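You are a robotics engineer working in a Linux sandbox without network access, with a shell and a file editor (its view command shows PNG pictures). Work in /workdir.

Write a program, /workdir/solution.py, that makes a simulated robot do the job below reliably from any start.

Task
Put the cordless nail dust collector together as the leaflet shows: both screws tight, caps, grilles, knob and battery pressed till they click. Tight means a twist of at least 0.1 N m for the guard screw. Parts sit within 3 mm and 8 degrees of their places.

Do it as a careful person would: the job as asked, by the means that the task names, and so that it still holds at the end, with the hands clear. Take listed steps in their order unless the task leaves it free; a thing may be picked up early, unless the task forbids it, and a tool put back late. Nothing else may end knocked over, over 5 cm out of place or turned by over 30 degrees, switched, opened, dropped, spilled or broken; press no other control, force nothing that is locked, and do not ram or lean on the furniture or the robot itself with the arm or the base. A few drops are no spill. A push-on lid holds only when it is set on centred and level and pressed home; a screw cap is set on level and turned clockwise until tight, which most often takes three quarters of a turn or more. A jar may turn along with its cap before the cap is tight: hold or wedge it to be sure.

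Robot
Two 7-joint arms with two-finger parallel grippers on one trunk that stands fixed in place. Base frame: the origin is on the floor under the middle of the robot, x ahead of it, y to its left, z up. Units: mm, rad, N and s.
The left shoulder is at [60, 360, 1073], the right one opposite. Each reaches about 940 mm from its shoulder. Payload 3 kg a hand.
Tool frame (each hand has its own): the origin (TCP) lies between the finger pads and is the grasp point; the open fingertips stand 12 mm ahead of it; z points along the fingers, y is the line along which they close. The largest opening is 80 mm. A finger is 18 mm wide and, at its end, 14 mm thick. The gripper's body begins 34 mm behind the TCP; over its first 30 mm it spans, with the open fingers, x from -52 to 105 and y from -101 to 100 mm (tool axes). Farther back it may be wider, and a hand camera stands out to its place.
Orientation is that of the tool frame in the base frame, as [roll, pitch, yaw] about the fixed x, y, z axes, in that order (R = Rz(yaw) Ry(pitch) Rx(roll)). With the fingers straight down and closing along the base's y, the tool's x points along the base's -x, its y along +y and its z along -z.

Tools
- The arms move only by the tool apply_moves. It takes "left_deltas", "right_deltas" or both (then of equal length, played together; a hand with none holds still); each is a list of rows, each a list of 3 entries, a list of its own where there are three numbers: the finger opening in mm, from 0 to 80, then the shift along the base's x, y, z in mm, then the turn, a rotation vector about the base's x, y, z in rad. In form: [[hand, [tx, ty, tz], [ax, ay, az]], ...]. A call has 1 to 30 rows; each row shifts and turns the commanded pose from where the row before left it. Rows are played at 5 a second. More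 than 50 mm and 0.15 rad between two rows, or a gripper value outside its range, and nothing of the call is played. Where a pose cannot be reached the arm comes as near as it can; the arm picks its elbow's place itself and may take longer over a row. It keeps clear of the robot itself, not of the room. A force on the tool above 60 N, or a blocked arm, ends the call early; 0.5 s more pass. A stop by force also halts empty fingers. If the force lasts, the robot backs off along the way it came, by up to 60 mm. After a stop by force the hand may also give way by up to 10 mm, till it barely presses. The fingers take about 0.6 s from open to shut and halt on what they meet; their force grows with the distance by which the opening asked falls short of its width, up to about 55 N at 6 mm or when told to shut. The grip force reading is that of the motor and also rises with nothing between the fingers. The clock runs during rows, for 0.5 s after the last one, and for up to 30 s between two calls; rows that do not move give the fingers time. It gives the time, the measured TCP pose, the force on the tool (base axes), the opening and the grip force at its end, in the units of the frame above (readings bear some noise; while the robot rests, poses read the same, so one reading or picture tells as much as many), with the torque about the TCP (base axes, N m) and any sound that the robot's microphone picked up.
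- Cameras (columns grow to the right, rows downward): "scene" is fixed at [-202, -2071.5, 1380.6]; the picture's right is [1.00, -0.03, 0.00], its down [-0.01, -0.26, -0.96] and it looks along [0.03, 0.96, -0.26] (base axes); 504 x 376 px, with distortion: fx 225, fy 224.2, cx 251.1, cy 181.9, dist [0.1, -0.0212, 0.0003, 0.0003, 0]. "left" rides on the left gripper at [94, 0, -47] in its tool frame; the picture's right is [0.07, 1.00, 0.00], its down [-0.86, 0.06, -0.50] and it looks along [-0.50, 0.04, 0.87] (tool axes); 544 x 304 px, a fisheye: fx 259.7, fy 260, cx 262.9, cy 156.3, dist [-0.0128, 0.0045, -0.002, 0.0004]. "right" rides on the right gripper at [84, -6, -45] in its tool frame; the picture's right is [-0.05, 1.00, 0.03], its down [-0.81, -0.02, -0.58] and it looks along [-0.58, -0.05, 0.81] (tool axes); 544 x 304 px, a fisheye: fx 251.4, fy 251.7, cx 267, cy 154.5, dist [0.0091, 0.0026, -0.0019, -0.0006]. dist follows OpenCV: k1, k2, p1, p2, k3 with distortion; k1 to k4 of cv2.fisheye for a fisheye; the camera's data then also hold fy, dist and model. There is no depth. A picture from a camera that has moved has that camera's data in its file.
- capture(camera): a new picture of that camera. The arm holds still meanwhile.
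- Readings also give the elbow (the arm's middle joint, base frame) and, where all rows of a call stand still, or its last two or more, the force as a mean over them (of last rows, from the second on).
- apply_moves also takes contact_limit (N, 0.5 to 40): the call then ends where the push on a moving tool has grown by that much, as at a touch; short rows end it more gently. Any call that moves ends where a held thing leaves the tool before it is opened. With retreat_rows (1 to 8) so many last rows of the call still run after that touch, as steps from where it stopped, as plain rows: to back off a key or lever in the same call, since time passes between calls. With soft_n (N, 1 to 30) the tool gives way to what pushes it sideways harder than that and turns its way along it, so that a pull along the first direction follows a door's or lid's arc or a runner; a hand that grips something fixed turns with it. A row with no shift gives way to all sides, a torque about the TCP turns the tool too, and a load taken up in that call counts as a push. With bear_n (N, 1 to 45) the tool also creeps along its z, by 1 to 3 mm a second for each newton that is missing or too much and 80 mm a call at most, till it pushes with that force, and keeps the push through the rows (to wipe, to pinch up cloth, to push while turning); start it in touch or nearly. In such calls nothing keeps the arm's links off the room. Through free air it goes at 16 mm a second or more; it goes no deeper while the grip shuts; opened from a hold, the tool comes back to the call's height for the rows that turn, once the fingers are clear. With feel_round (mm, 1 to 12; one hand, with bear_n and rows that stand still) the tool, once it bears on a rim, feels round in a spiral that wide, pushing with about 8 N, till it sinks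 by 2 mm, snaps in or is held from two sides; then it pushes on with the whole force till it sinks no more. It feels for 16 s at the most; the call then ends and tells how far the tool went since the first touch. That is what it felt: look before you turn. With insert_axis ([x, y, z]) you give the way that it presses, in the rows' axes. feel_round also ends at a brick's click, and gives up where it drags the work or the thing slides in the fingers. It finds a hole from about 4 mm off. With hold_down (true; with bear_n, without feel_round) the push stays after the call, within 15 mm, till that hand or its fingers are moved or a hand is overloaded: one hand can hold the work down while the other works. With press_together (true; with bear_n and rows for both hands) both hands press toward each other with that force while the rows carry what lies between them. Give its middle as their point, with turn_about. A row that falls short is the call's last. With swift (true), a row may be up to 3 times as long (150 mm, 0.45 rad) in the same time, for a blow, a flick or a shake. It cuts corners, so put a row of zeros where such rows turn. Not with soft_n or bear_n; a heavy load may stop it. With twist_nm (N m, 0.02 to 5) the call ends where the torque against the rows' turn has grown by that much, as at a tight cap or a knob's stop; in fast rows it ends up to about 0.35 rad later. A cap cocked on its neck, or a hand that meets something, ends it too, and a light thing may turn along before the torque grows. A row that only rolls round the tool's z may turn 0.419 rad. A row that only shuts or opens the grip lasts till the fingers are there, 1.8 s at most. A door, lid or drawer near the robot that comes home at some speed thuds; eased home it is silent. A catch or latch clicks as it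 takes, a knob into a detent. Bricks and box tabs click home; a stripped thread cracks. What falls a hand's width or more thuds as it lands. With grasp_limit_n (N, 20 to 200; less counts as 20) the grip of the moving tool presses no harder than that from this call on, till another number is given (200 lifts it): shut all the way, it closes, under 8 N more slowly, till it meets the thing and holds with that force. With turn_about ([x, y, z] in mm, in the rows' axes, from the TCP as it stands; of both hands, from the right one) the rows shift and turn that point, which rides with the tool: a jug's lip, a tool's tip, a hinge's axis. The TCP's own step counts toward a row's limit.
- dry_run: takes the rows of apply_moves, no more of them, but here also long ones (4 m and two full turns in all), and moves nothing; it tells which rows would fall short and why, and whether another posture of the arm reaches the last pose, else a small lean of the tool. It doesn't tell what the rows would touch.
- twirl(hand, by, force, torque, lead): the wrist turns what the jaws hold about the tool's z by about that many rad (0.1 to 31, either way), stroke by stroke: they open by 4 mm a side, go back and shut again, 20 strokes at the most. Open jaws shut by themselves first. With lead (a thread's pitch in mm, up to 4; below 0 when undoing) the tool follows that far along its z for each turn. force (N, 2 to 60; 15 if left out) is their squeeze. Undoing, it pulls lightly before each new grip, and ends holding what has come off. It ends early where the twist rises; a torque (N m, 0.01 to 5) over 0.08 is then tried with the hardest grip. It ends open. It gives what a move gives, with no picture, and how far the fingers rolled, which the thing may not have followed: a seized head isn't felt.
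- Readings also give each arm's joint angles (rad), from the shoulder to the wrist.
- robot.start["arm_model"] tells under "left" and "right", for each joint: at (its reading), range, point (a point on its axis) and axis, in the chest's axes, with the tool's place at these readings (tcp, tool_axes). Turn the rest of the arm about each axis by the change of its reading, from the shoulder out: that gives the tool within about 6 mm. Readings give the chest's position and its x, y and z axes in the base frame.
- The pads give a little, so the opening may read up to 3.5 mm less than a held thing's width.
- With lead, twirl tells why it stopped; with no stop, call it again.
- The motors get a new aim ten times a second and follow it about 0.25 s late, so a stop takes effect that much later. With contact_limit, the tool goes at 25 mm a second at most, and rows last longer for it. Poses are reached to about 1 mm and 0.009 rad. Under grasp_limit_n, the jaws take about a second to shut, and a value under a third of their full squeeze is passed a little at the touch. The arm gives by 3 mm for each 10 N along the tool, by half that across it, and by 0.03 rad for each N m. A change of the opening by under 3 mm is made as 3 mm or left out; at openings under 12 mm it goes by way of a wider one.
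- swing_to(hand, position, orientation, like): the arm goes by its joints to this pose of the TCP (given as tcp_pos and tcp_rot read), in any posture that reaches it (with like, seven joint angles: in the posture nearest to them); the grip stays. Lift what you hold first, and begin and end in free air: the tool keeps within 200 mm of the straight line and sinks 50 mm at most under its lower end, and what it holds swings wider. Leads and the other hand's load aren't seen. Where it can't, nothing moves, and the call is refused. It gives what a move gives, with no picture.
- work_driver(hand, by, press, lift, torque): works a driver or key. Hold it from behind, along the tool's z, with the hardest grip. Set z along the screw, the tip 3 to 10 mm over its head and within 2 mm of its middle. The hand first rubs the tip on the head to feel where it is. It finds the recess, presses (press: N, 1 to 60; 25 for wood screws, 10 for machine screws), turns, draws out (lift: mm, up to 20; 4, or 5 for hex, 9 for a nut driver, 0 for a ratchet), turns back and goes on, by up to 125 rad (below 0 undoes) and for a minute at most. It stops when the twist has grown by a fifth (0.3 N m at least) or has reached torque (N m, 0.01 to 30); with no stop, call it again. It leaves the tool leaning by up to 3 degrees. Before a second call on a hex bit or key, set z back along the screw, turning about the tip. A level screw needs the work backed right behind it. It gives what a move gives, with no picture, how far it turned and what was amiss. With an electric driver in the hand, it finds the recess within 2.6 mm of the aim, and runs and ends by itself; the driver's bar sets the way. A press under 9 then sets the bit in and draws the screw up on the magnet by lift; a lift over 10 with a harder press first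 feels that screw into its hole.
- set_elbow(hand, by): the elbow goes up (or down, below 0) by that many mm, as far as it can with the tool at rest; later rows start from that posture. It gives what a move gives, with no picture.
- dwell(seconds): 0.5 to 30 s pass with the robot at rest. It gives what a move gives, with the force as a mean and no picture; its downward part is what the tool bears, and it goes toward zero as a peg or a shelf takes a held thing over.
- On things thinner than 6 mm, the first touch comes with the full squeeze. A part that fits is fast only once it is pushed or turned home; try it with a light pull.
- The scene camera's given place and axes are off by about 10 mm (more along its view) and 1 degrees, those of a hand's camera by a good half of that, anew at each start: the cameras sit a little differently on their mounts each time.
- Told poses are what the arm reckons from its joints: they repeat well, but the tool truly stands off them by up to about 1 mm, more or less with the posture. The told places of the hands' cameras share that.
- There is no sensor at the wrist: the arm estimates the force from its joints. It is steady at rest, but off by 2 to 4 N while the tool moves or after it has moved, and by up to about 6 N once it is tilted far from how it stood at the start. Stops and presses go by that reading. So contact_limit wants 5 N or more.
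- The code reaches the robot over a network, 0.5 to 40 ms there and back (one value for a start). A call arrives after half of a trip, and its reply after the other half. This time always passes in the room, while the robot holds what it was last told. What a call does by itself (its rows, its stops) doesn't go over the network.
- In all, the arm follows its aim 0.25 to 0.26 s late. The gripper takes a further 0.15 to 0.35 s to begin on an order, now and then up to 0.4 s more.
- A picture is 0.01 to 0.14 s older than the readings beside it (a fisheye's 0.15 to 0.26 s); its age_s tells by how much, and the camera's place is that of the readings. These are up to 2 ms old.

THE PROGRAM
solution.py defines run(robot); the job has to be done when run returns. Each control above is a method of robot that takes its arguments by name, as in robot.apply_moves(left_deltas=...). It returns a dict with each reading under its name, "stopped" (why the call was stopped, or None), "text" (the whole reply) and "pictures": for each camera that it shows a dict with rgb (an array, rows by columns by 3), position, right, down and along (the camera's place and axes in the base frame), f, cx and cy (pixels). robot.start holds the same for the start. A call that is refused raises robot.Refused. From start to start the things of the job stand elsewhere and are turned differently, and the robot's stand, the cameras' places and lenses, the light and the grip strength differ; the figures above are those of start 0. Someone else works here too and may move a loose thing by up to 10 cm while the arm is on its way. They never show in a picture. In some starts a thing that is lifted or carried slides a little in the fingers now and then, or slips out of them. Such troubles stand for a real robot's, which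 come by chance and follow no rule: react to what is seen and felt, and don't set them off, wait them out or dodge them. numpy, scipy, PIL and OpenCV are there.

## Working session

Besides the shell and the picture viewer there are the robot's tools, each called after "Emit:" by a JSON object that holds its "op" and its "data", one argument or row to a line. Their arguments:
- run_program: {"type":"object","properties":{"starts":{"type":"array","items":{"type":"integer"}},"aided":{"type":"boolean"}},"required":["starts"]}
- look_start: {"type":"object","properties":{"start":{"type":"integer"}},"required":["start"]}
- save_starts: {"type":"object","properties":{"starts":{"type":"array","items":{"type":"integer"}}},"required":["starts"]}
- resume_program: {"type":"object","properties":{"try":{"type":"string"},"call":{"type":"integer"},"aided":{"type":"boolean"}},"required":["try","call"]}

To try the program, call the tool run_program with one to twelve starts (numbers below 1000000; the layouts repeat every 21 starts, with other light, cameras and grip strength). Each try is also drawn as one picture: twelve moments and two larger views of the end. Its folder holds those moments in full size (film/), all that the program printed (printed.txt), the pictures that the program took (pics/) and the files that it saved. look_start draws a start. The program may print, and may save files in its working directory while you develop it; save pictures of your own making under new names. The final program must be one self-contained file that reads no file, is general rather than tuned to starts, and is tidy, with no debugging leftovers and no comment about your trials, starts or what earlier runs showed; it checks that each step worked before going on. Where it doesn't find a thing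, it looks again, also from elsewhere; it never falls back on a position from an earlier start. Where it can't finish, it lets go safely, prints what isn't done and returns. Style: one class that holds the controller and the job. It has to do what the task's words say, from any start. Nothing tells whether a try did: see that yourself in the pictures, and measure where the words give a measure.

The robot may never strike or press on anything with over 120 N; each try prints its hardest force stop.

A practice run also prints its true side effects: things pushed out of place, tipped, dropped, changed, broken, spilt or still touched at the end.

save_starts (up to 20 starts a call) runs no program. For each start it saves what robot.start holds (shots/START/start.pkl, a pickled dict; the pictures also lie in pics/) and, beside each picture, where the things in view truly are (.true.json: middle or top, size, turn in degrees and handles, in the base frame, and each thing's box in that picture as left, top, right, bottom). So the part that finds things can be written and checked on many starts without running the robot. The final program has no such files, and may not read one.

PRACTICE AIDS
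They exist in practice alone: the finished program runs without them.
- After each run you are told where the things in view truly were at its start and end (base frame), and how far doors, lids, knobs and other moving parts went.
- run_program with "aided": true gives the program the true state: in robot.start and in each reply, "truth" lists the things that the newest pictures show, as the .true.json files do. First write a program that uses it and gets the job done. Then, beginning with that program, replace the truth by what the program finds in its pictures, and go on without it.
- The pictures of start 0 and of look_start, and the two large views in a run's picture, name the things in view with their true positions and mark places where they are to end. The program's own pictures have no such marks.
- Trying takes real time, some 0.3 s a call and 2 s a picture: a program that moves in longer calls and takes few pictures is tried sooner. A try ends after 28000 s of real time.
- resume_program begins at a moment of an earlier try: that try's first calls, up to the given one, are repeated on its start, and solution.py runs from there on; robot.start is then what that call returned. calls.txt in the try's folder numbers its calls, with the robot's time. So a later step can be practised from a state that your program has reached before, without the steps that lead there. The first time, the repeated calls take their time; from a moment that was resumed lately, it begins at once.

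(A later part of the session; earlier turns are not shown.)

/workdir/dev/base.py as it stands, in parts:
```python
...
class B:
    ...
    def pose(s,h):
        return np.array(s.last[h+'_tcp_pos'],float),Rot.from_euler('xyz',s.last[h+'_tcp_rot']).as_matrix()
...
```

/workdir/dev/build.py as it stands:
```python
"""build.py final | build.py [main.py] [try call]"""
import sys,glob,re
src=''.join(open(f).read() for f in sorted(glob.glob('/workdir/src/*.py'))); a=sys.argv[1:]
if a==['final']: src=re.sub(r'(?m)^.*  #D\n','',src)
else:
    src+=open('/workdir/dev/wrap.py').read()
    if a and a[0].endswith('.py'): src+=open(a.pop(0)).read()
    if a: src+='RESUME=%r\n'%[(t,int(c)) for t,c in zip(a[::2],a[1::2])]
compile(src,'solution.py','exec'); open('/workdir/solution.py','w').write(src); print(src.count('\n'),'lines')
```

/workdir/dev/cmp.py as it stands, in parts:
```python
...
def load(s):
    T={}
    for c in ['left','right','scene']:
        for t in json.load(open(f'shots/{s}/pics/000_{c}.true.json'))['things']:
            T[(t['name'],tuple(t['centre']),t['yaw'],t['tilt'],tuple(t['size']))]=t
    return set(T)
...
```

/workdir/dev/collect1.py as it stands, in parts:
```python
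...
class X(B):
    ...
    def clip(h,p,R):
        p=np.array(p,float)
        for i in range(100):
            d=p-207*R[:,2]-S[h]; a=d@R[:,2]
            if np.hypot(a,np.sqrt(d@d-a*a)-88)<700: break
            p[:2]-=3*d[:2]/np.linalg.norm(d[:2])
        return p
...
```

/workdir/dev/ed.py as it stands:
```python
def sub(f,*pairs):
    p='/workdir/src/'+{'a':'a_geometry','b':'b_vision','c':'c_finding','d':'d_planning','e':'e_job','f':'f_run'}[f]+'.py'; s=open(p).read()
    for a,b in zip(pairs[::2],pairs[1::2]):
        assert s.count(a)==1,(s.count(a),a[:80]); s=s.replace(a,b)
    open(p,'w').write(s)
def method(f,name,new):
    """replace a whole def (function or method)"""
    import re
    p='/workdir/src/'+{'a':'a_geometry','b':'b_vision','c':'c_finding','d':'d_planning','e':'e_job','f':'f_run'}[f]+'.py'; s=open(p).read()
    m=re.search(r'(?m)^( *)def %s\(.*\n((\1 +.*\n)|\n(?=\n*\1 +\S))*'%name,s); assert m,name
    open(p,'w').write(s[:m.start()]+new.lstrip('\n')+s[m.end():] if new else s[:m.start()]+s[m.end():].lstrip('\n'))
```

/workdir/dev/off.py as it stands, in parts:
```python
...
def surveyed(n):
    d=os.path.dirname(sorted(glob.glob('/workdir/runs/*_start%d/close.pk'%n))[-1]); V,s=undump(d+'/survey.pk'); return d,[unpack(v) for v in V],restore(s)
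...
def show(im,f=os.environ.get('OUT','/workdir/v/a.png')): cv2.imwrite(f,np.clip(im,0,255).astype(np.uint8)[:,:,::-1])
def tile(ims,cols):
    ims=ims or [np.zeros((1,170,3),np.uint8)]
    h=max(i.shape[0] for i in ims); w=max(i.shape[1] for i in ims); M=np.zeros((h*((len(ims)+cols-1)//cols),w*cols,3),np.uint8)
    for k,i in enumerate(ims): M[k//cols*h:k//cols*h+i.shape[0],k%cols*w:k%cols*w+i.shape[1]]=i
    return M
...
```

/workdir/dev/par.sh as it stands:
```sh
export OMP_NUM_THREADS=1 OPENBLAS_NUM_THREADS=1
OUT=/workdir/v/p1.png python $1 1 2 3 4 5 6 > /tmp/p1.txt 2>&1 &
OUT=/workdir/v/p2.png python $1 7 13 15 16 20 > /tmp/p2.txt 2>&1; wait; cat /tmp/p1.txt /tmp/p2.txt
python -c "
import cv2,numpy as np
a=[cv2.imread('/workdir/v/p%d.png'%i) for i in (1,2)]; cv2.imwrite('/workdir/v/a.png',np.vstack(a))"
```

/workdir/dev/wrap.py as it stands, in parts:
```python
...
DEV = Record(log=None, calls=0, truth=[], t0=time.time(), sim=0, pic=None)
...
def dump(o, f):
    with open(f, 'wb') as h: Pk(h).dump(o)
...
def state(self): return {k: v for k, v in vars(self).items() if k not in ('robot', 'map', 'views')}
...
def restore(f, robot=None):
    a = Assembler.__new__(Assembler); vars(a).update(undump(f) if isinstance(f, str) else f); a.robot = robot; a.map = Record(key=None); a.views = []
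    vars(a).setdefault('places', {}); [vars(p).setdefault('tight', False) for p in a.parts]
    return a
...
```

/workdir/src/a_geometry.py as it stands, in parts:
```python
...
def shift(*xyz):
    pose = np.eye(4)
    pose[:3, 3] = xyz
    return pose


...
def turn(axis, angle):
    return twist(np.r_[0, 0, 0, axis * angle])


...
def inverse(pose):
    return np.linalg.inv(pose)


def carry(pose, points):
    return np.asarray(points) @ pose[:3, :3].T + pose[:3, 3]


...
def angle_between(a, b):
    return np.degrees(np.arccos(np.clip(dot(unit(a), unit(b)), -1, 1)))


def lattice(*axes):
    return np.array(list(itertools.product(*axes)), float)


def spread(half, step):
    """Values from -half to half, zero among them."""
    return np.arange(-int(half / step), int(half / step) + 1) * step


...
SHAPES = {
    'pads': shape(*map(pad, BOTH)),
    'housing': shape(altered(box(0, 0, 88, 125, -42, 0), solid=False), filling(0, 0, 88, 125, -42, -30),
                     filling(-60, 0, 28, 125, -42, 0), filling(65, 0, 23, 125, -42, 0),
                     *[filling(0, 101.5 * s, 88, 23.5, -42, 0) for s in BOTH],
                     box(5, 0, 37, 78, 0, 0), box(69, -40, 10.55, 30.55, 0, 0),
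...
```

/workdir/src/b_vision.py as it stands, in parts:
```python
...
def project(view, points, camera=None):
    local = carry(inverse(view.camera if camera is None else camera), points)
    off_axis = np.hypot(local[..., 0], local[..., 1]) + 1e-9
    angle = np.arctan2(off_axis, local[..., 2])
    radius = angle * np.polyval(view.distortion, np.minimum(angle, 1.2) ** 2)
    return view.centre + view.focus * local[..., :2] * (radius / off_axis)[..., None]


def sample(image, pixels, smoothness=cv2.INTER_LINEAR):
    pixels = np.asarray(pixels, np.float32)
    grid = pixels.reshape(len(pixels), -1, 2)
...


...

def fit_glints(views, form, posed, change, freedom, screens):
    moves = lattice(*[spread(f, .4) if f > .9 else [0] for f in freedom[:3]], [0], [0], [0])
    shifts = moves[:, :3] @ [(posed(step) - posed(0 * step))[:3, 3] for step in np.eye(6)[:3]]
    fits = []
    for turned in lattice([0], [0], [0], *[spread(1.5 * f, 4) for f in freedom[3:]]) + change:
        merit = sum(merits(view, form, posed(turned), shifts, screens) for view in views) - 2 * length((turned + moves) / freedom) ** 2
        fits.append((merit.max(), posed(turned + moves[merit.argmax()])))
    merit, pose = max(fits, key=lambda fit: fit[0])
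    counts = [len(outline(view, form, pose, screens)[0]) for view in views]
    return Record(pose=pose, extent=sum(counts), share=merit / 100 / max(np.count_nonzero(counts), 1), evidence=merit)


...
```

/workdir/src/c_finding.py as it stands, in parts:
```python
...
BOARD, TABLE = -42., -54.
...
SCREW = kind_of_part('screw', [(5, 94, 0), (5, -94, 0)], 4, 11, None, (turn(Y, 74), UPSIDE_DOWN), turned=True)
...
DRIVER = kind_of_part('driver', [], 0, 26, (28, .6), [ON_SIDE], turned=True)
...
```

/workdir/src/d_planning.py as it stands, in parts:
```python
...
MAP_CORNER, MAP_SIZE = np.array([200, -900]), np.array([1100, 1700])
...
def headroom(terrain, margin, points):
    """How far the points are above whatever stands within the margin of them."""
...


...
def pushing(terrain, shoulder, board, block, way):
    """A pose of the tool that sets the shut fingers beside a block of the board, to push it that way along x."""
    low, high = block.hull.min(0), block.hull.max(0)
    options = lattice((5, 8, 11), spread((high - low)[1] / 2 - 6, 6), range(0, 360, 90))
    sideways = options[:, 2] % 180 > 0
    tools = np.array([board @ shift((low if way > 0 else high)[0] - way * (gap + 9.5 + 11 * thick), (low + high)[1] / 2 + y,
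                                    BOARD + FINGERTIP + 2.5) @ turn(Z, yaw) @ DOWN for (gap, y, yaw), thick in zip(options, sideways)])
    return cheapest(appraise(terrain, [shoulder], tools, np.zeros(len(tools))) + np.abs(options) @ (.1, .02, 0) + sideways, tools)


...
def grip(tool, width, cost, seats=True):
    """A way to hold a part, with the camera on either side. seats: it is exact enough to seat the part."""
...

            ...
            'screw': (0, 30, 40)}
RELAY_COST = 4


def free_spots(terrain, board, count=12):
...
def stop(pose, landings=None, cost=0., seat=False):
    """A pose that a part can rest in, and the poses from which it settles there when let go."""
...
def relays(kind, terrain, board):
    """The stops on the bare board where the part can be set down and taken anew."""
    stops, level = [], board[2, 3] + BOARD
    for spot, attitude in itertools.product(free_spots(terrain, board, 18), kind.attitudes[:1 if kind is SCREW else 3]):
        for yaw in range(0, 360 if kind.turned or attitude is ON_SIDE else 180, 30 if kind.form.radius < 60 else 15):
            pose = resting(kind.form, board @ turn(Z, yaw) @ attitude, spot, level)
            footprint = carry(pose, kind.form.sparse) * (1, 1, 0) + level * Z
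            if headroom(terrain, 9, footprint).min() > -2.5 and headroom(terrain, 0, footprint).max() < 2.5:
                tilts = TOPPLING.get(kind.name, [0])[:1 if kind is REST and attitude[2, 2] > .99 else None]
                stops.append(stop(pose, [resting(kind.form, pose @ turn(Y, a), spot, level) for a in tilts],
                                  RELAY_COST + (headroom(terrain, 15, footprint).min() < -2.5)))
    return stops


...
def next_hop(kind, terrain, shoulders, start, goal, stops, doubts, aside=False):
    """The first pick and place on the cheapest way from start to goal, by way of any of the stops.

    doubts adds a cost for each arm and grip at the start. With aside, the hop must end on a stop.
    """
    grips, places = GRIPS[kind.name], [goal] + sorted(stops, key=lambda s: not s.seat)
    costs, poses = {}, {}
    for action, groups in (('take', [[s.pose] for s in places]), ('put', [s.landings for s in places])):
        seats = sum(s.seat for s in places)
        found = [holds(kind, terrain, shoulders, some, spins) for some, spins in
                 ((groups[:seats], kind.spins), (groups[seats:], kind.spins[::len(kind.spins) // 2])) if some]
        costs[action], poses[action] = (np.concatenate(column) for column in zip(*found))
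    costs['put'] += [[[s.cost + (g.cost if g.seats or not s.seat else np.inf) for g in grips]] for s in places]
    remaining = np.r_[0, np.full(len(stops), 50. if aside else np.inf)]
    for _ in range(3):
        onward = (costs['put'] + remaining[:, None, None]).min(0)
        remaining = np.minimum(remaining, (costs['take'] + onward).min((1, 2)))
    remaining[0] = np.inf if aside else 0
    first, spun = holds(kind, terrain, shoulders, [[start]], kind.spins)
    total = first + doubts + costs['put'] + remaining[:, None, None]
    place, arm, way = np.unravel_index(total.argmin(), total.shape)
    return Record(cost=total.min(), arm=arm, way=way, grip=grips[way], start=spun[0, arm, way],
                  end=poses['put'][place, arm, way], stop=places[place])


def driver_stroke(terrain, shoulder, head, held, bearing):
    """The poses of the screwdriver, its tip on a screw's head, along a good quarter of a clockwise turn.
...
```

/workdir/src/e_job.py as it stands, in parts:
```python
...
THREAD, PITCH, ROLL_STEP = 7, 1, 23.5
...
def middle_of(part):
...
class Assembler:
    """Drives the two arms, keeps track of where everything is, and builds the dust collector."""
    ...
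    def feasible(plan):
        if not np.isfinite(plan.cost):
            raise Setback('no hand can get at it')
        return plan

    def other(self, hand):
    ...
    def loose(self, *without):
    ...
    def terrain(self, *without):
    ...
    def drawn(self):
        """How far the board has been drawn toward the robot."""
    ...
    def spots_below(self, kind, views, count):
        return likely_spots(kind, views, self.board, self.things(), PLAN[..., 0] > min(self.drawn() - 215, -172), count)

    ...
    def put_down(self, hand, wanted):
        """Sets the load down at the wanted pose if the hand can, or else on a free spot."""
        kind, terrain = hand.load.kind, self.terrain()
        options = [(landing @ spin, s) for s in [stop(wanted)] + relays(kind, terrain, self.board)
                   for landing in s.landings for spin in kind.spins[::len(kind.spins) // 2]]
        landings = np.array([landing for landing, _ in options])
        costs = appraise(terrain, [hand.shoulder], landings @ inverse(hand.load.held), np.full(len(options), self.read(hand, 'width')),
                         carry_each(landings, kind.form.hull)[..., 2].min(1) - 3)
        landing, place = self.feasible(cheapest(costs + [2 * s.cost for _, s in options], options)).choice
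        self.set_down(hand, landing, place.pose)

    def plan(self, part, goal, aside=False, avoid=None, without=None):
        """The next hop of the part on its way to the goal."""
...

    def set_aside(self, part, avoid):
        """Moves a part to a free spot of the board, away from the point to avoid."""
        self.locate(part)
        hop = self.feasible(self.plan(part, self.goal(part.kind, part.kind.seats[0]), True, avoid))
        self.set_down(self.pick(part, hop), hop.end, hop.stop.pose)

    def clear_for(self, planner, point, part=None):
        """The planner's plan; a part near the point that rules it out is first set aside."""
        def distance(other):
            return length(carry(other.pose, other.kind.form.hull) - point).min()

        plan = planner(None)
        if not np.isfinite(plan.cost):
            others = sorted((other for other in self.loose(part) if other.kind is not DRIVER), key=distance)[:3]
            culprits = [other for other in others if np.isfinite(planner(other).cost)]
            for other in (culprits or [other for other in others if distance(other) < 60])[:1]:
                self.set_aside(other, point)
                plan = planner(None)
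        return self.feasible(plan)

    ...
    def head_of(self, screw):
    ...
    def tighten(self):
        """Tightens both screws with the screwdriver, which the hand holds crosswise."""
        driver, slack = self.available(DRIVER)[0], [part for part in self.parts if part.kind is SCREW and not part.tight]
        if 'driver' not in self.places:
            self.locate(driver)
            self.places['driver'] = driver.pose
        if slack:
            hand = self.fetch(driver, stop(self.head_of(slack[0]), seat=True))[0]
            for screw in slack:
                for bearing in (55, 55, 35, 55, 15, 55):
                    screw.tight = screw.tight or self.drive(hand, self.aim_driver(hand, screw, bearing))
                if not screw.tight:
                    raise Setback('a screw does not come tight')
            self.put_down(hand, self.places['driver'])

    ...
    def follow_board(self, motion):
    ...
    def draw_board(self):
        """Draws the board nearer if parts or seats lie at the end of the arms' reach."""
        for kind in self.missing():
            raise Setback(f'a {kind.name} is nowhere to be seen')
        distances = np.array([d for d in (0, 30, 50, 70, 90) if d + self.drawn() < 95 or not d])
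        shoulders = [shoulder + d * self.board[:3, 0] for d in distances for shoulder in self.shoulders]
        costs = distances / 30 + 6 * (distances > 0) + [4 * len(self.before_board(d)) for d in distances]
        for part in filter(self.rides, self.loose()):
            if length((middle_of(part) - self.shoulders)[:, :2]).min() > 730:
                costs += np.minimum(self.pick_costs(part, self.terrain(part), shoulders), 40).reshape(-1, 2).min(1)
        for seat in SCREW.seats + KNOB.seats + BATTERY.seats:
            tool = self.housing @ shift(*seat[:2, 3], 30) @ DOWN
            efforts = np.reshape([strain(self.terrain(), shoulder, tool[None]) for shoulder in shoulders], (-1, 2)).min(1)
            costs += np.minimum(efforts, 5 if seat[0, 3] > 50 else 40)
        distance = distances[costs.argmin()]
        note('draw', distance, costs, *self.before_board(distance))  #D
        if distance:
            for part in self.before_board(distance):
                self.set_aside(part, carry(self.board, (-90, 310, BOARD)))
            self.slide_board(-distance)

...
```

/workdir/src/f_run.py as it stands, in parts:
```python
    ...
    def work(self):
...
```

View /workdir/v/a.png

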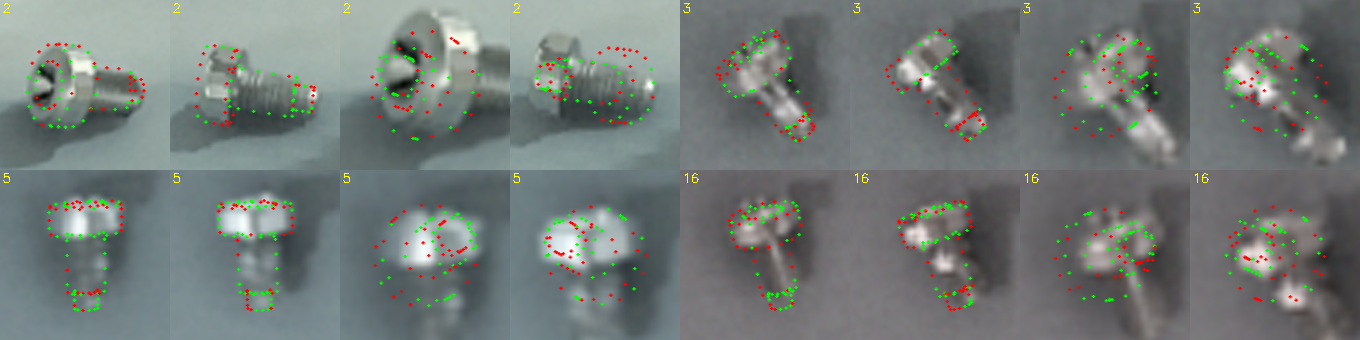

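```bash
cd /workdir && python3 - <<'E'
exec(open('/workdir/dev/ed.py').read())
sub('b',"""def fit_glints(views, form, posed, change, freedom, screens):
""","""def fit_glints(views, form, posed, change, freedom, screens):
    \"\"\"Fits a screw. On its head it fills fewer pixels, which flatters its glints, so that counts for less.\"\"\"
""","1), evidence=merit)","1),\n                  evidence=merit * (1 + .14 * min(pose[2, 2], 0)))")
E
cat > dev/t24.py <<'E'
"""dry planning of the whole job: t24.py layout.. | run:call"""
exec(open('/workdir/dev/off.py').read())
import io
class Dry(Assembler):
    def locate(s,p): pass
    def pick(s,part,hop):
        hand=s.hands[hop.arm]; hand.load=part; part.held=inverse(hop.grip.tool); l=[angle_between((p@hop.grip.tool)[:3,2],-Z) for p in (hop.start,hop.end)]
        if not hop.stop.seat or hop.cost>5.5: out.append('%s%s%.0f(%.0f,%.0f)%s'%(part.kind.name[:3],'LR'[hop.arm],hop.cost,*l,'' if hop.stop.seat else '>'))
        return hand
    def insert(s,hand,seat): hand.load=None
    def check_seat(s,*a): pass
    def set_down(s,hand,landing,pose): hand.load.pose=pose; hand.load=None
    def press_home(s,p): pass
    def run_down(s,p): p.seat=shift(*p.seat[:2,3],-THREAD)
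    def look_again(s): pass
    def survey(s): pass
    def park(s,h): pass
    def read(s,h,n): return np.array(33.) if n=='width' else Assembler.read(s,h,n)
    def drive(s,h,stroke): return True
    def aim_driver(s,h,screw,b): out.append('d%.0f'%driver_stroke(s.terrain(),h.shoulder,s.head_of(screw),h.load.held,b).cost)
    def persist(s,step,*a):
        try: step(*a)
        except Setback as e: out.append('FAIL:%s:%s'%(a[0].name if a else step.__name__,str(e)[:7]))
    def slide_board(s,distance):
        for hand,block in zip(s.hands,SHAPES['blocks'].solids[::-1]): s.clear_for(lambda o:pushing(s.terrain(o),hand.shoulder,s.board,block,np.sign(distance)),carry(s.board,block.hull.mean(0)))
        S=shift(*s.board[:3,0]*distance); s.housing=s.follow_board(S)@s.housing; out.append('[%d]'%distance)
checkpoint=inspect=lambda *a:0
for n in sys.argv[1:]:
    a=restore('runs/%s/ck%04d.pk'%(n.split(':')[0],int(n.split(':')[1])) if ':' in n else 'dev/stock%s.pk'%n); a.__class__=Dry; DEV.log=io.StringIO(); out=[]; t0=time.time(); a.work(); print(n,'%.0fs'%(time.time()-t0),*out,flush=True)
    if os.environ.get('V'): print(DEV.log.getvalue())
show(tile([],1))
E
python3 dev/t23.py 16; bash dev/par.sh dev/t24.py 2>&1 | cut -c1-330
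```

```text
16 15 36s ?scr ?scr+0.78/74 ?scr ?scr+0.76/74
1 20s scrL10(15,15)> [-90] scrR12(0,0)> d1 d1 griR4(0,0)> FAIL:lay_back_driver:no hand filR5(10,10)> batR10(0,0)> batR6(45,45)> [89]
2 19s capL7(32,32)> [-70] scrR8(0,0)> scrR12(0,0)> d1 d1 filR5(10,10)> [70]
3 19s [-90] scrR12(0,0)> scrR12(0,0)> d1 d1 filR4(0,0)> FAIL:lay_back_driver:no hand batR11(0,0)> batR6(58,32) [90]
4 14s [-90] scrR11(0,0)> d1 d1 FAIL:lay_back_driver:no hand batR7(14,76)> [90]
5 16s [-90] scrR6(0,74) scrR15(0,0)> d1 d1 FAIL:lay_back_driver:no hand batR7(45,45)> [90]
6 12s [-90] scrR7(0,74) d1 d1 filR4(0,0)> batR6(45,45)> [89]
7 17s resL8(24,24)> [-70] scrR12(0,0)> d1 d1 FAIL:lay_back_driver:no hand batR10(0,0)> batR6(32,58)> [69]
13 29s [-90] resL4(10,0)> scrR6(0,74) scrR11(0,0)> d1 d1 FAIL:lay_back_driver:no hand batR12(0,0)> batR6(32,58)> [89]
15 44s FAIL:draw_board:no hand guaL6(10,10)> FAIL:cap:no hand scrR11(0,0)> scrR13(0,0)> d1 d2 knoR6(0,0)> FAIL:lay_back_driver:no hand batR6(0,0)> FAIL:grille:no hand
Traceback (most recent call last):
  File "/workdir/dev/t24.py", line 29, in <module>
    a=restore('runs/%s/ck%04d.pk'%(n.split(':')[0],int(n.split(':')[1])) if ':' in n else 'dev/stock%s.pk'%n); a.__class__=Dry; DEV.log=io.StringIO(); out=[]; t0=time.time(); a.work(); print(n,'%.0fs'%(time.time()-t0),*out,flush=True)
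                                                                                                                                                                               ~~~~~~^^
  File "<string>", line 1827, in work
  File "<string>", line 1816, in work_through
  File "/workdir/dev/t24.py", line 22, in persist
    try: step(*a)
         ~~~~^^^^
  File "<string>", line 1679, in tighten
  File "<string>", line 1628, in head_of
AttributeError: 'types.SimpleNamespace' object has no attribute 'seat'
```

```bash
cd /workdir && python3 - <<'E'
exec(open('/workdir/dev/ed.py').read())
sub('d',"[goal] + sorted(stops, key=lambda s: not s.seat)","[goal] + stops","""        seats = sum(s.seat for s in places)
""","","((groups[:seats], kind.spins), (groups[seats:], kind.spins[::len(kind.spins) // 2]))","((groups[:1], kind.spins), (groups[1:], HALF_TURNS))",
"RELAY_COST = 4\n","RELAY_COST = 4\nHALF_TURNS = np.array([turn(Z, 0), turn(Z, 180)])\n")
sub('e',"""for landing in s.landings for spin in kind.spins[::len(kind.spins) // 2]]""","""for landing in s.landings for spin in (kind.spins if s.pose is wanted else HALF_TURNS)]""")
E
cat > dev/t28.py <<'E'
"""plan view of a saved state"""
exec(open('/workdir/dev/off.py').read())
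ims=[]
for n in sys.argv[1:]:
    a=restore('runs/%s/ck%04d.pk'%(n.split(':')[0],int(n.split(':')[1])) if ':' in n else 'dev/stock%s.pk'%n)
    h=a.terrain()[0]-a.board[2,3]-TABLE; im=cv2.applyColorMap(np.clip(h*3.5,0,255).astype(np.uint8),cv2.COLORMAP_VIRIDIS)[:,:,::-1].copy()
    for s in a.shoulders: cv2.circle(im,tuple((s[:2]-MAP_CORNER).astype(int)[::-1].tolist()),790,(255,255,255),1)
    im=im[::-1,::-1].copy()
    for p in a.loose(): cv2.putText(im,p.kind.name[:3],tuple((MAP_SIZE-(middle_of(p)[:2]-MAP_CORNER)).astype(int)[::-1].tolist()),0,.6,(255,80,80),2)
    ims.append(cv2.resize(im[250:850,350:1550],None,fx=.6,fy=.6,interpolation=cv2.INTER_AREA))
show(tile(ims,min(2,len(ims))))
E
export OMP_NUM_THREADS=1; (V=1 python3 dev/t24.py 15 2>&1 | cut -c1-200 | head -9) & (V=1 python3 dev/t24.py 1 4 20 2>&1 | grep -v "^#" | grep . | cut -c1-200) ; wait; python3 dev/t28.py 15 16
```

```text
15 42s FAIL:draw_board:no hand guaL6(10,10)> FAIL:cap:no hand scrR11(0,0)> scrR13(0,0)> d1 d2 batR6(0,0)> FAIL:grille:no hand knoR6(0,0)>
#0 draw 90 [134.83  68.79  58.21  53.33  51.76]
#0 plan filter inf left 0 direct <[ 794. -214.  743.] [0. 0.] -154> <[770.  13. 789.] [-0. -0.] -85>
#0 hemmed? rest 0.00 0.00
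#0 hemmed? filter 2.13 2.13
#0 hemmed? screw 5.71 5.71
#0 plan fan 3.26 left 4 direct <[704. 247. 745.] [ 9. 18.] -28> <[776. -68. 757.] [ -8. -18.] 155>
#0 plan fan 3.26 left 4 direct <[666. 388. 745.] [ 3. 20.] -8> <[776. -68. 757.] [ -8. -18.] 155>
#0 plan fan 3.26 left 4 direct <[704. 247. 745.] [ 9. 18.] -28> <[776. -68. 757.] [ -8. -18.] 155>
1 18s scrL10(15,15)> [-90] scrR12(0,0)> d1 d1 filR4(10,10)> batR10(0,0)> batR6(45,45)> [89]
4 12s [-90] scrR11(0,0)> d1 d1 batR8(14,69)> [90]
20 26s capR7(44,44)> capR15(44,26)> scrL11(0,0)> [-90] capR8(22,58)> scrR12(0,0)> d1 d1 batR8(45,45)> [89]
```

View /workdir/v/a.png

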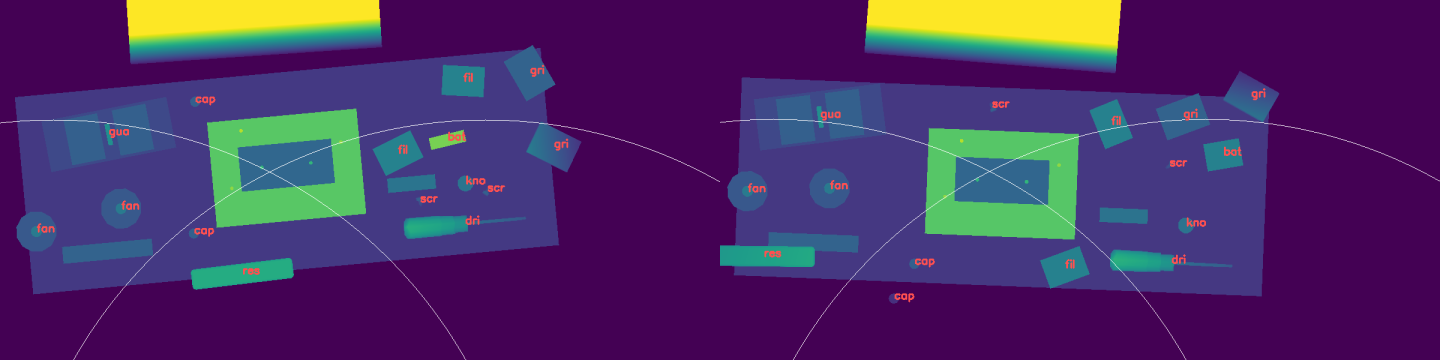

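```bash
cd /workdir && python3 - <<'E'
exec(open('/workdir/dev/ed.py').read())
method('e','set_aside','''
    def set_aside(self, part, avoid, *waiting):
        """Moves a part to a free spot of the board, away from the point to avoid. The waiting parts stay put."""
        self.locate(part)
        goal = self.goal(part.kind, part.kind.seats[0])
        hop = self.clear_for(lambda other: self.plan(part, goal, True, avoid, other), middle_of(part), part, *waiting)
        self.set_down(self.pick(part, hop), hop.end, hop.stop.pose)
''')
sub('e',"def clear_for(self, planner, point, part=None):","def clear_for(self, planner, point, *waiting):","for other in self.loose(part) if other.kind is not DRIVER), key","for other in self.loose(*waiting) if other.kind is not DRIVER), key",
"self.set_aside(other, point)","self.set_aside(other, point, *waiting)","        if not np.isfinite(plan.cost):\n            others","        if not np.isfinite(plan.cost) and len(waiting) < 3:\n            others",
"if part.kind is SCREW and not part.tight]","if part.kind is SCREW and not part.tight]")
sub('d',"spread((high - low)[1] / 2 - 6, 6)","spread((high - low)[1] / 2 + 2, 6)")
s=open('dev/t24.py').read().replace("except Setback as e: out.append('FAIL:%s:%s'%(a[0].name if a else step.__name__,str(e)[:7]))","except Setback as e: out.append('FAIL:%s:%s'%(a[0].name if a else step.__name__,str(e)[:7])); dump(state(s),'dev/stock99.pk'); raise"); open('dev/t24.py','w').write(s)
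E
export OMP_NUM_THREADS=1; (python3 dev/t24.py 15 2>&1 | cut -c1-200 | tail -1) & (V=1 python3 dev/t24.py 16 2>&1 | grep -v "plan fan\|plan gua" | grep . | cut -c1-150) ; wait; python3 dev/t28.py 99
```

```text
15 20s [-90] scrR11(0,0)> scrR13(0,0)> d1 d1 batR4(0,0)> [90]
Stopped because no hand can get at it. Not done: fit screw 2, tighten the screws, lay the screwdriver back, fit filter 1, fit filter 2, fit grille 1, 
16 25s capR14(44,26)> [-70] capR9(46,34)> scrR8(0,0)> FAIL:screw:no hand [70]
#0 draw 70 [57.69 55.96 52.56 52.5  53.16] cap
#0 plan cap 13.84 right 22 [ -24. -382.  -31.] <[547. 164. 741.] [-29. -33.] 139> <[ 701. -404.  756.] [ 22. -14.] 58>
#0 hemmed? filter 0.01 0.01
#0 hemmed? filter 0.01 0.01
#0 hemmed? screw inf inf
#0 plan cap 6.06 right 9 direct <[ 642. -385.  751.] [-39.  25.] 58> <[676. -65. 783.] [44. -2.] 88>
#0 plan cap 0.46 right 2 direct <[539. 129. 752.] [-8. -5.] 122> <[677. -58. 782.] [-10.   0.] 88>
#0 plan cap 0.46 right 2 direct <[539. 129. 752.] [-8. -5.] 122> <[677. -58. 782.] [-10.   0.] 88>
#0 plan cap 8.62 right 9 [ -22. -379.  -41.] <[ 642. -385.  751.] [-39.  25.] 58> <[ 636. -399.  755.] [34. -1.] 88>
#0 plan cap 0.46 right 3 direct <[ 636. -395.  752.] [ 8. -5.] 58> <[679.  23. 782.] [ 6. -8.] 38>
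#0 plan screw inf left 0 direct <[787.  -7. 745.] [ 29. -68.] -157> <[682.  76. 802.] [-0. -0.] -62>
#0 plan screw 7.57 right 3 [-114.  167.  -40.] <[ 710. -306.  749.] [0. 0.] -53> <[567. 172. 749.] [-0. -0.] 88>
#0 plan screw 7.57 right 3 [-114.  167.  -40.] <[ 710. -306.  749.] [0. 0.] -53> <[567. 172. 749.] [-0. -0.] 88>
#0 plan screw 2.44 left 2 direct <[567. 172. 749.] [-0. -0.] -92> <[682.  81. 799.] [-74.   3.] 88>
#0 plan screw inf left 0 direct <[787.  -7. 745.] [ 29. -68.] -157> <[ 674. -112.  802.] [-0. -0.] -82>
#0 plan screw inf left 0 direct <[787.  -7. 745.] [ 29. -68.] -157> <[ 674. -112.  802.] [-0. -0.] -82>
#0 plan screw inf left 0 direct <[787.  -7. 745.] [ 29. -68.] -157> <[ 674. -112.  802.] [-0. -0.] -82>
#0 plan screw inf left 0 direct <[787.  -7. 745.] [ 29. -68.] -157> <[ 674. -112.  802.] [-0. -0.] -82>
```

View /workdir/v/a.png

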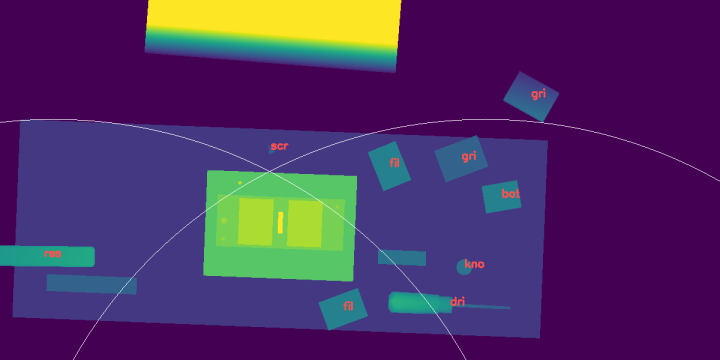

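```bash
cd /workdir && cat > /tmp/t.py <<'E'
exec(open('/workdir/dev/off.py').read())
ims=[]
for n in (1,2,7,15,16,20):
    d,V,a=surveyed(n); v=V[0]
    P=lattice(np.arange(-100,-300,-1.),np.arange(100,-400,-1.),[TABLE]).reshape(200,500,3)
    im=sample(v.image,project(v,carry(a.board,P))).astype(np.uint8).copy()
    for x in (170,200,230,260): cv2.line(im,(0,x-100),(30,x-100),(255,0,0)); cv2.line(im,(470,x-100),(500,x-100),(255,0,0)); cv2.putText(im,str(x),(32,x-96),0,.4,(255,255,0))
    ims.append(im)
show(tile(ims,3))
E
python3 /tmp/t.py
```

```text
(no output)
```

View /workdir/v/a.png

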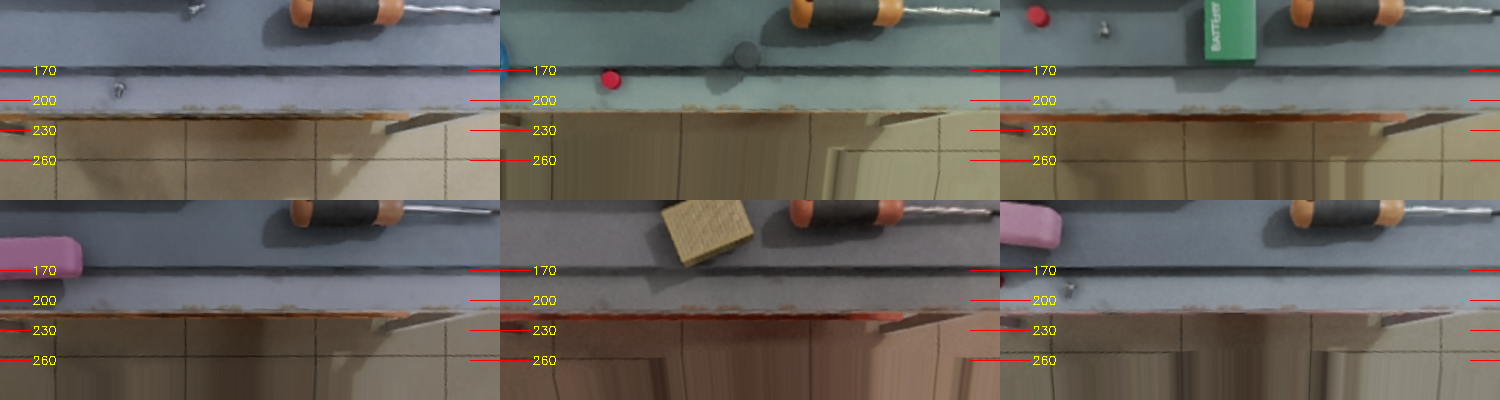

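```bash
cd /workdir && python3 - <<'E'
exec(open('/workdir/dev/ed.py').read())
sub('e',"(0, 30, 50, 70, 90) if d + self.drawn() < 95","(0, 30, 50, 70, 90, 110, 128) if d + self.drawn() < 130","costs = distances / 30 + 6","costs = np.interp(distances, (0, 90, 130), (0, 3, 9)) + 6","self.drawn() - 215","self.drawn() - 211")
sub('d',"RELAY_COST + (headroom(terrain, 15, footprint).min() < -2.5)))","RELAY_COST + (headroom(terrain, 15, footprint).min() < -2.5) + brink))",
"""        for yaw in range(0, 360 if kind.turned or""","""        brink = max(*np.abs(carry(inverse(board), spot)[:2]) - (85, 360), 0) / 25
        for yaw in range(0, 360 if kind.turned or""")
E
bash dev/par.sh dev/t24.py 2>&1 | cut -c1-230
```

```text
1 20s scrL10(15,15)> [-90] scrR12(0,0)> d1 d1 filR5(10,10)> batR10(0,0)> batR6(45,45)> [89]
2 22s capR7(32,32)> [-70] scrR8(0,74) scrR12(0,0)> d1 d1 filR5(10,10)> [70]
3 22s [-90] scrR12(0,0)> scrR12(0,0)> d1 d1 batR11(0,0)> batR6(32,58)> [90]
4 13s [-90] scrR11(0,0)> d1 d1 batR8(14,69)> [90]
5 14s [-90] scrR6(0,74) scrR15(0,0)> d1 d1 batR7(45,45)> [90]
6 11s [-90] scrR7(0,74) d1 d1 filR4(0,0)> batR6(45,45)> [89]
7 18s resL8(24,24)> [-70] scrR12(0,0)> d1 d1 batR11(0,0)> batR7(45,38)> [69]
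13 32s [-90] resL4(10,0)> scrR6(0,74) scrR11(0,0)> d1 d1 batR12(0,0)> batR6(32,58)> [89]
15 22s [-90] scrR12(0,0)> scrR13(0,0)> d1 d1 batR4(0,0)> [90]
16 22s capR15(44,26)> [-110] resL5(2,0)> capR9(46,24)> scrR9(0,0)> scrR13(0,0)> d1 d1 griR7(28,42) batR7(20,63)> [110]
20 24s capR8(44,34)> capL19(44,26)> scrL11(0,0)> [-90] capL8(34,46)> scrR12(0,0)> d1 d1 batR8(45,45)> [89]
```

```bash
cd /workdir && export OMP_NUM_THREADS=1; (V=1 python3 dev/t24.py 3 4 2>&1 | grep "plan screw" | cut -c1-150 | uniq > /tmp/a.txt) & (V=1 python3 dev/t24.py 5 7 2>&1 | grep "plan screw" | cut -c1-150 | uniq ) ; wait; cat /tmp/a.txt
```

```text
#0 plan screw 15.20 right 28 [  48. -310.  -40.] <[ 729. -232.  753.] [0. 0.] 116> <[ 725. -404.  753.] [-0. -0.] 5>
#0 plan screw 6.04 right 2 direct <[ 772. -127.  753.] [ 0. -0.] 4> <[650.   8. 803.] [-61. -42.] 125>
#0 plan screw 14.64 right 28 [  48. -310.  -40.] <[ 729. -232.  753.] [0. 0.] 116> <[ 725. -404.  753.] [-0. -0.] 5>
#0 plan screw 2.32 right 2 direct <[ 721. -412.  753.] [0. 0.] 65> <[ 670. -188.  803.] [72. 19.] -75>
#0 plan screw 3.23 left 2 direct <[507. -91. 742.] [0. 0.] 11> <[661.  19. 793.] [-64.  37.] 60>
#0 plan screw 13.99 right 17 [-40. 272. -40.] <[ 779. -128.  742.] [ 0. -0.] 154> <[606. 188. 742.] [-0.  0.] 90>
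#0 plan screw 3.23 left 2 direct <[507. -91. 742.] [0. 0.] 11> <[661.  19. 793.] [-64.  37.] 60>
#0 plan screw 11.90 right 17 [ -23. -296.  -40.] <[ 779. -128.  742.] [ 0. -0.] 154> <[ 620. -375.  742.] [-0.  0.] 60>
#0 plan screw 2.37 right 2 direct <[ 611. -375.  742.] [ 0. -0.] -0> <[ 659. -178.  793.] [73. 13.] -80>
#0 plan screw 12.39 left 28 [ 54. 326. -40.] <[491. -82. 750.] [-0. -0.] -64> <[687. 187. 750.] [-0.  0.] -90>
#0 plan screw 11.60 right 35 [  26. -258.  -40.] <[ 773. -105.  750.] [ 0. -0.] -172> <[ 658. -397.  750.] [-0. -0.] 120>
#0 plan screw 2.93 right 2 direct <[ 651. -393.  750.] [ 0. -0.] -30> <[643. -46. 800.] [-64. -37.] 120>
#0 plan screw 12.15 right 17 [  27. -254.  -40.] <[491. -82. 750.] [-0. -0.] 56> <[ 658. -398.  750.] [-0.  0.] 60>
#0 plan screw 2.35 right 2 direct <[ 649. -398.  750.] [ 0. -0.] -0> <[ 647. -243.  800.] [73. 13.] -80>
#0 plan screw 3.84 right 2 direct <[ 578. -405.  751.] [-0.  0.] -60> <[650. -32. 801.] [-70. -23.] 108>
#0 plan screw 12.50 right 55 [-62. 274. -40.] <[ 588. -448.  753.] [ 6. 14.] 158> <[597. 153. 753.] [13.  7.] 118>
#0 plan screw 3.84 right 2 direct <[ 578. -405.  751.] [-0.  0.] -60> <[650. -32. 801.] [-70. -23.] 108>
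#0 plan screw 10.99 right 17 [-58. 287. -40.] <[ 587. -448.  751.] [-0. -0.] -22> <[595. 149. 751.] [-0. -0.] 148>
#0 plan screw 2.37 right 2 direct <[595. 140. 751.] [0. 0.] 88> <[ 646. -229.  801.] [73. 10.] -82>
```

```bash
cd /workdir && cat > dev/m_three.py <<'E'
ATTEMPTS=3
class Halt(Exception): pass
_persist=Assembler.persist
def _p(self,*a):
    try: return _persist(self,*a)
    except Setback as e: print('HALT',e); checkpoint(self,'halt'); raise Halt()
Assembler.persist=_p
def MAIN(a):
    with suppress(Halt):
        if DEV.calls and globals().get('LOOK'): a.look_again()
        a.work()
E
cat > dev/sm.sh <<'E'
#!/bin/bash
# sm.sh runprefix : summary of setbacks
for d in /workdir/runs/$1*; do echo "== $(basename $d) picks $(grep -c '^#.* pick ' $d/log.txt) feel $(grep -c 'felt round' $d/log.txt) swing $(grep -c swing_to $d/log.txt)"; awk '/=====/{t=$0; sub(/.*===== /,"",t)} /SETBACK|Error|thud|pop|crack|blocked|above 60|out of reach/{s=$0; sub(/F \[[^]]*\] M[-0-9.]* /,"",s); print "[" t "] " substr(s,1,150)}' $d/log.txt; done
E
chmod +x dev/*.sh; python3 dev/build.py dev/m_three.py
```

```text
1918 lines
```

Emit:
{"op": "run_program", "data": {
  "starts": [0,20],
  "aided": true
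}}

```text
start 0: the program ran to its end; ended at 1506 s after 836 calls; force stops 0; side effects: none; picture: runs/038_start0/film.png
truly, at the start (base frame, mm): fan guard middle [845.0, 91.0, 743.0], turned -101.0 degrees; fan wheel middle [699.0, 218.0, 740.0], turned 81.0 degrees; filter cartridge middle [785.0, -404.0, 741.0], turned -28.0 degrees; fan wheel middle [740.0, 46.0, 740.0], turned 20.0 degrees; filter cartridge middle [693.0, -510.0, 741.0], turned 131.0 degrees; wrist rest middle [561.0, 174.0, 736.0], turned -99.0 degrees; hub cap middle [604.0, 52.0, 736.0], turned 11.0 degrees; filter grille middle [790.0, -662.0, 735.0], turned -99.0 degrees; hub cap middle [590.0, -63.0, 736.0], turned 50.0 degrees; guard screw middle [776.0, -599.0, 735.0], turned -29.0 degrees; filter grille middle [694.0, -634.0, 736.0], turned -125.0 degrees; speed knob middle [760.0, -548.0, 739.0], turned 26.0 degrees; battery pack middle [573.0, -247.0, 741.0], turned 74.0 degrees; cross screwdriver middle [589.0, -491.0, 746.0], turned -94.0 degrees; dust collector housing middle [730.0, -210.0, 757.0], turned -94.0 degrees; dust collector board middle [725.0, -210.0, 733.0], turned -94.0 degrees
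truly, at the end (base frame, mm): fan guard middle [730.0, -212.0, 785.0], turned 85.0 degrees; filter cartridge middle [727.0, -253.0, 787.0], turned 85.0 degrees; filter cartridge middle [734.0, -171.0, 787.0], turned -94.0 degrees; wrist rest middle [561.0, 174.0, 736.0], turned -99.0 degrees; filter grille middle [727.0, -253.0, 795.0], turned -94.0 degrees; guard screw middle [737.0, -118.0, 773.0], turned 60.0 degrees; filter grille middle [734.0, -171.0, 795.0], turned -94.0 degrees; speed knob middle [799.0, -147.0, 782.0], turned 52.0 degrees; battery pack middle [791.0, -257.0, 772.0], turned -95.0 degrees; cross screwdriver middle [591.0, -492.0, 746.0], turned -96.0 degrees
HALT no hand can get at it
sim 1506 real 2602 cpu 204 calls 836

start 20: the program ran to its end; ended at 1028 s after 435 calls; force stops 0; side effects: dx board hangs over the edge; picture: runs/038_start20/film.png
truly, at the start (base frame, mm): fan guard middle [846.0, 268.0, 749.0], turned -95.0 degrees; fan wheel middle [722.0, 360.0, 746.0], turned 143.0 degrees; filter cartridge middle [861.0, -244.0, 747.0], turned -84.0 degrees; fan wheel middle [672.0, 190.0, 746.0], turned 52.0 degrees; filter cartridge middle [847.0, -347.0, 747.0], turned 42.0 degrees; wrist rest middle [609.0, 49.0, 754.0], turned 86.0 degrees; hub cap middle [560.0, 42.0, 730.0], turned -137.0 degrees; filter grille middle [832.0, -479.0, 743.0], turned 142.0 degrees; hub cap middle [537.0, 244.0, 730.0], turned 78.0 degrees; guard screw middle [553.0, -34.0, 729.0], turned -156.0 degrees; filter grille middle [727.0, -453.0, 743.0], turned 162.0 degrees; speed knob middle [876.0, -121.0, 745.0], turned -24.0 degrees; battery pack middle [736.0, -344.0, 747.0], turned -78.0 degrees; dust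 collector housing middle [746.0, -53.0, 764.0], turned -87.0 degrees; cross screwdriver middle [642.0, -349.0, 752.0], turned -87.0 degrees; dust collector board middle [741.0, -53.0, 739.0], turned -87.0 degrees
truly, at the end (base frame, mm): fan guard middle [670.0, -59.0, 791.0], turned -87.0 degrees; fan wheel middle [667.0, -17.0, 758.0], turned 46.0 degrees; filter cartridge middle [780.0, -248.0, 747.0], turned -83.0 degrees; fan wheel middle [671.0, -99.0, 758.0], turned 14.0 degrees; filter cartridge middle [768.0, -350.0, 747.0], turned 43.0 degrees; wrist rest middle [526.0, 44.0, 754.0], turned 87.0 degrees; hub cap middle [672.0, -99.0, 772.0], turned 81.0 degrees; guard screw middle [785.0, -37.0, 741.0], turned -113.0 degrees; filter grille middle [754.0, -482.0, 743.0], turned 142.0 degrees; hub cap middle [667.0, -17.0, 772.0], turned 99.0 degrees; guard screw middle [664.0, 36.0, 780.0], turned 74.0 degrees; filter grille middle [649.0, -458.0, 743.0], turned 162.0 degrees; speed knob middle [794.0, -124.0, 745.0], turned -24.0 degrees; battery pack middle [656.0, -348.0, 747.0], turned -77.0 degrees; dust collector housing middle [664.0, -59.0, 764.0], turned -87.0 degrees; dust collector board middle [657.0, -58.0, 739.0], turned -87.0 degrees
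HALT no hand can get at it
sim 1028 real 1710 cpu 282 calls 435
```

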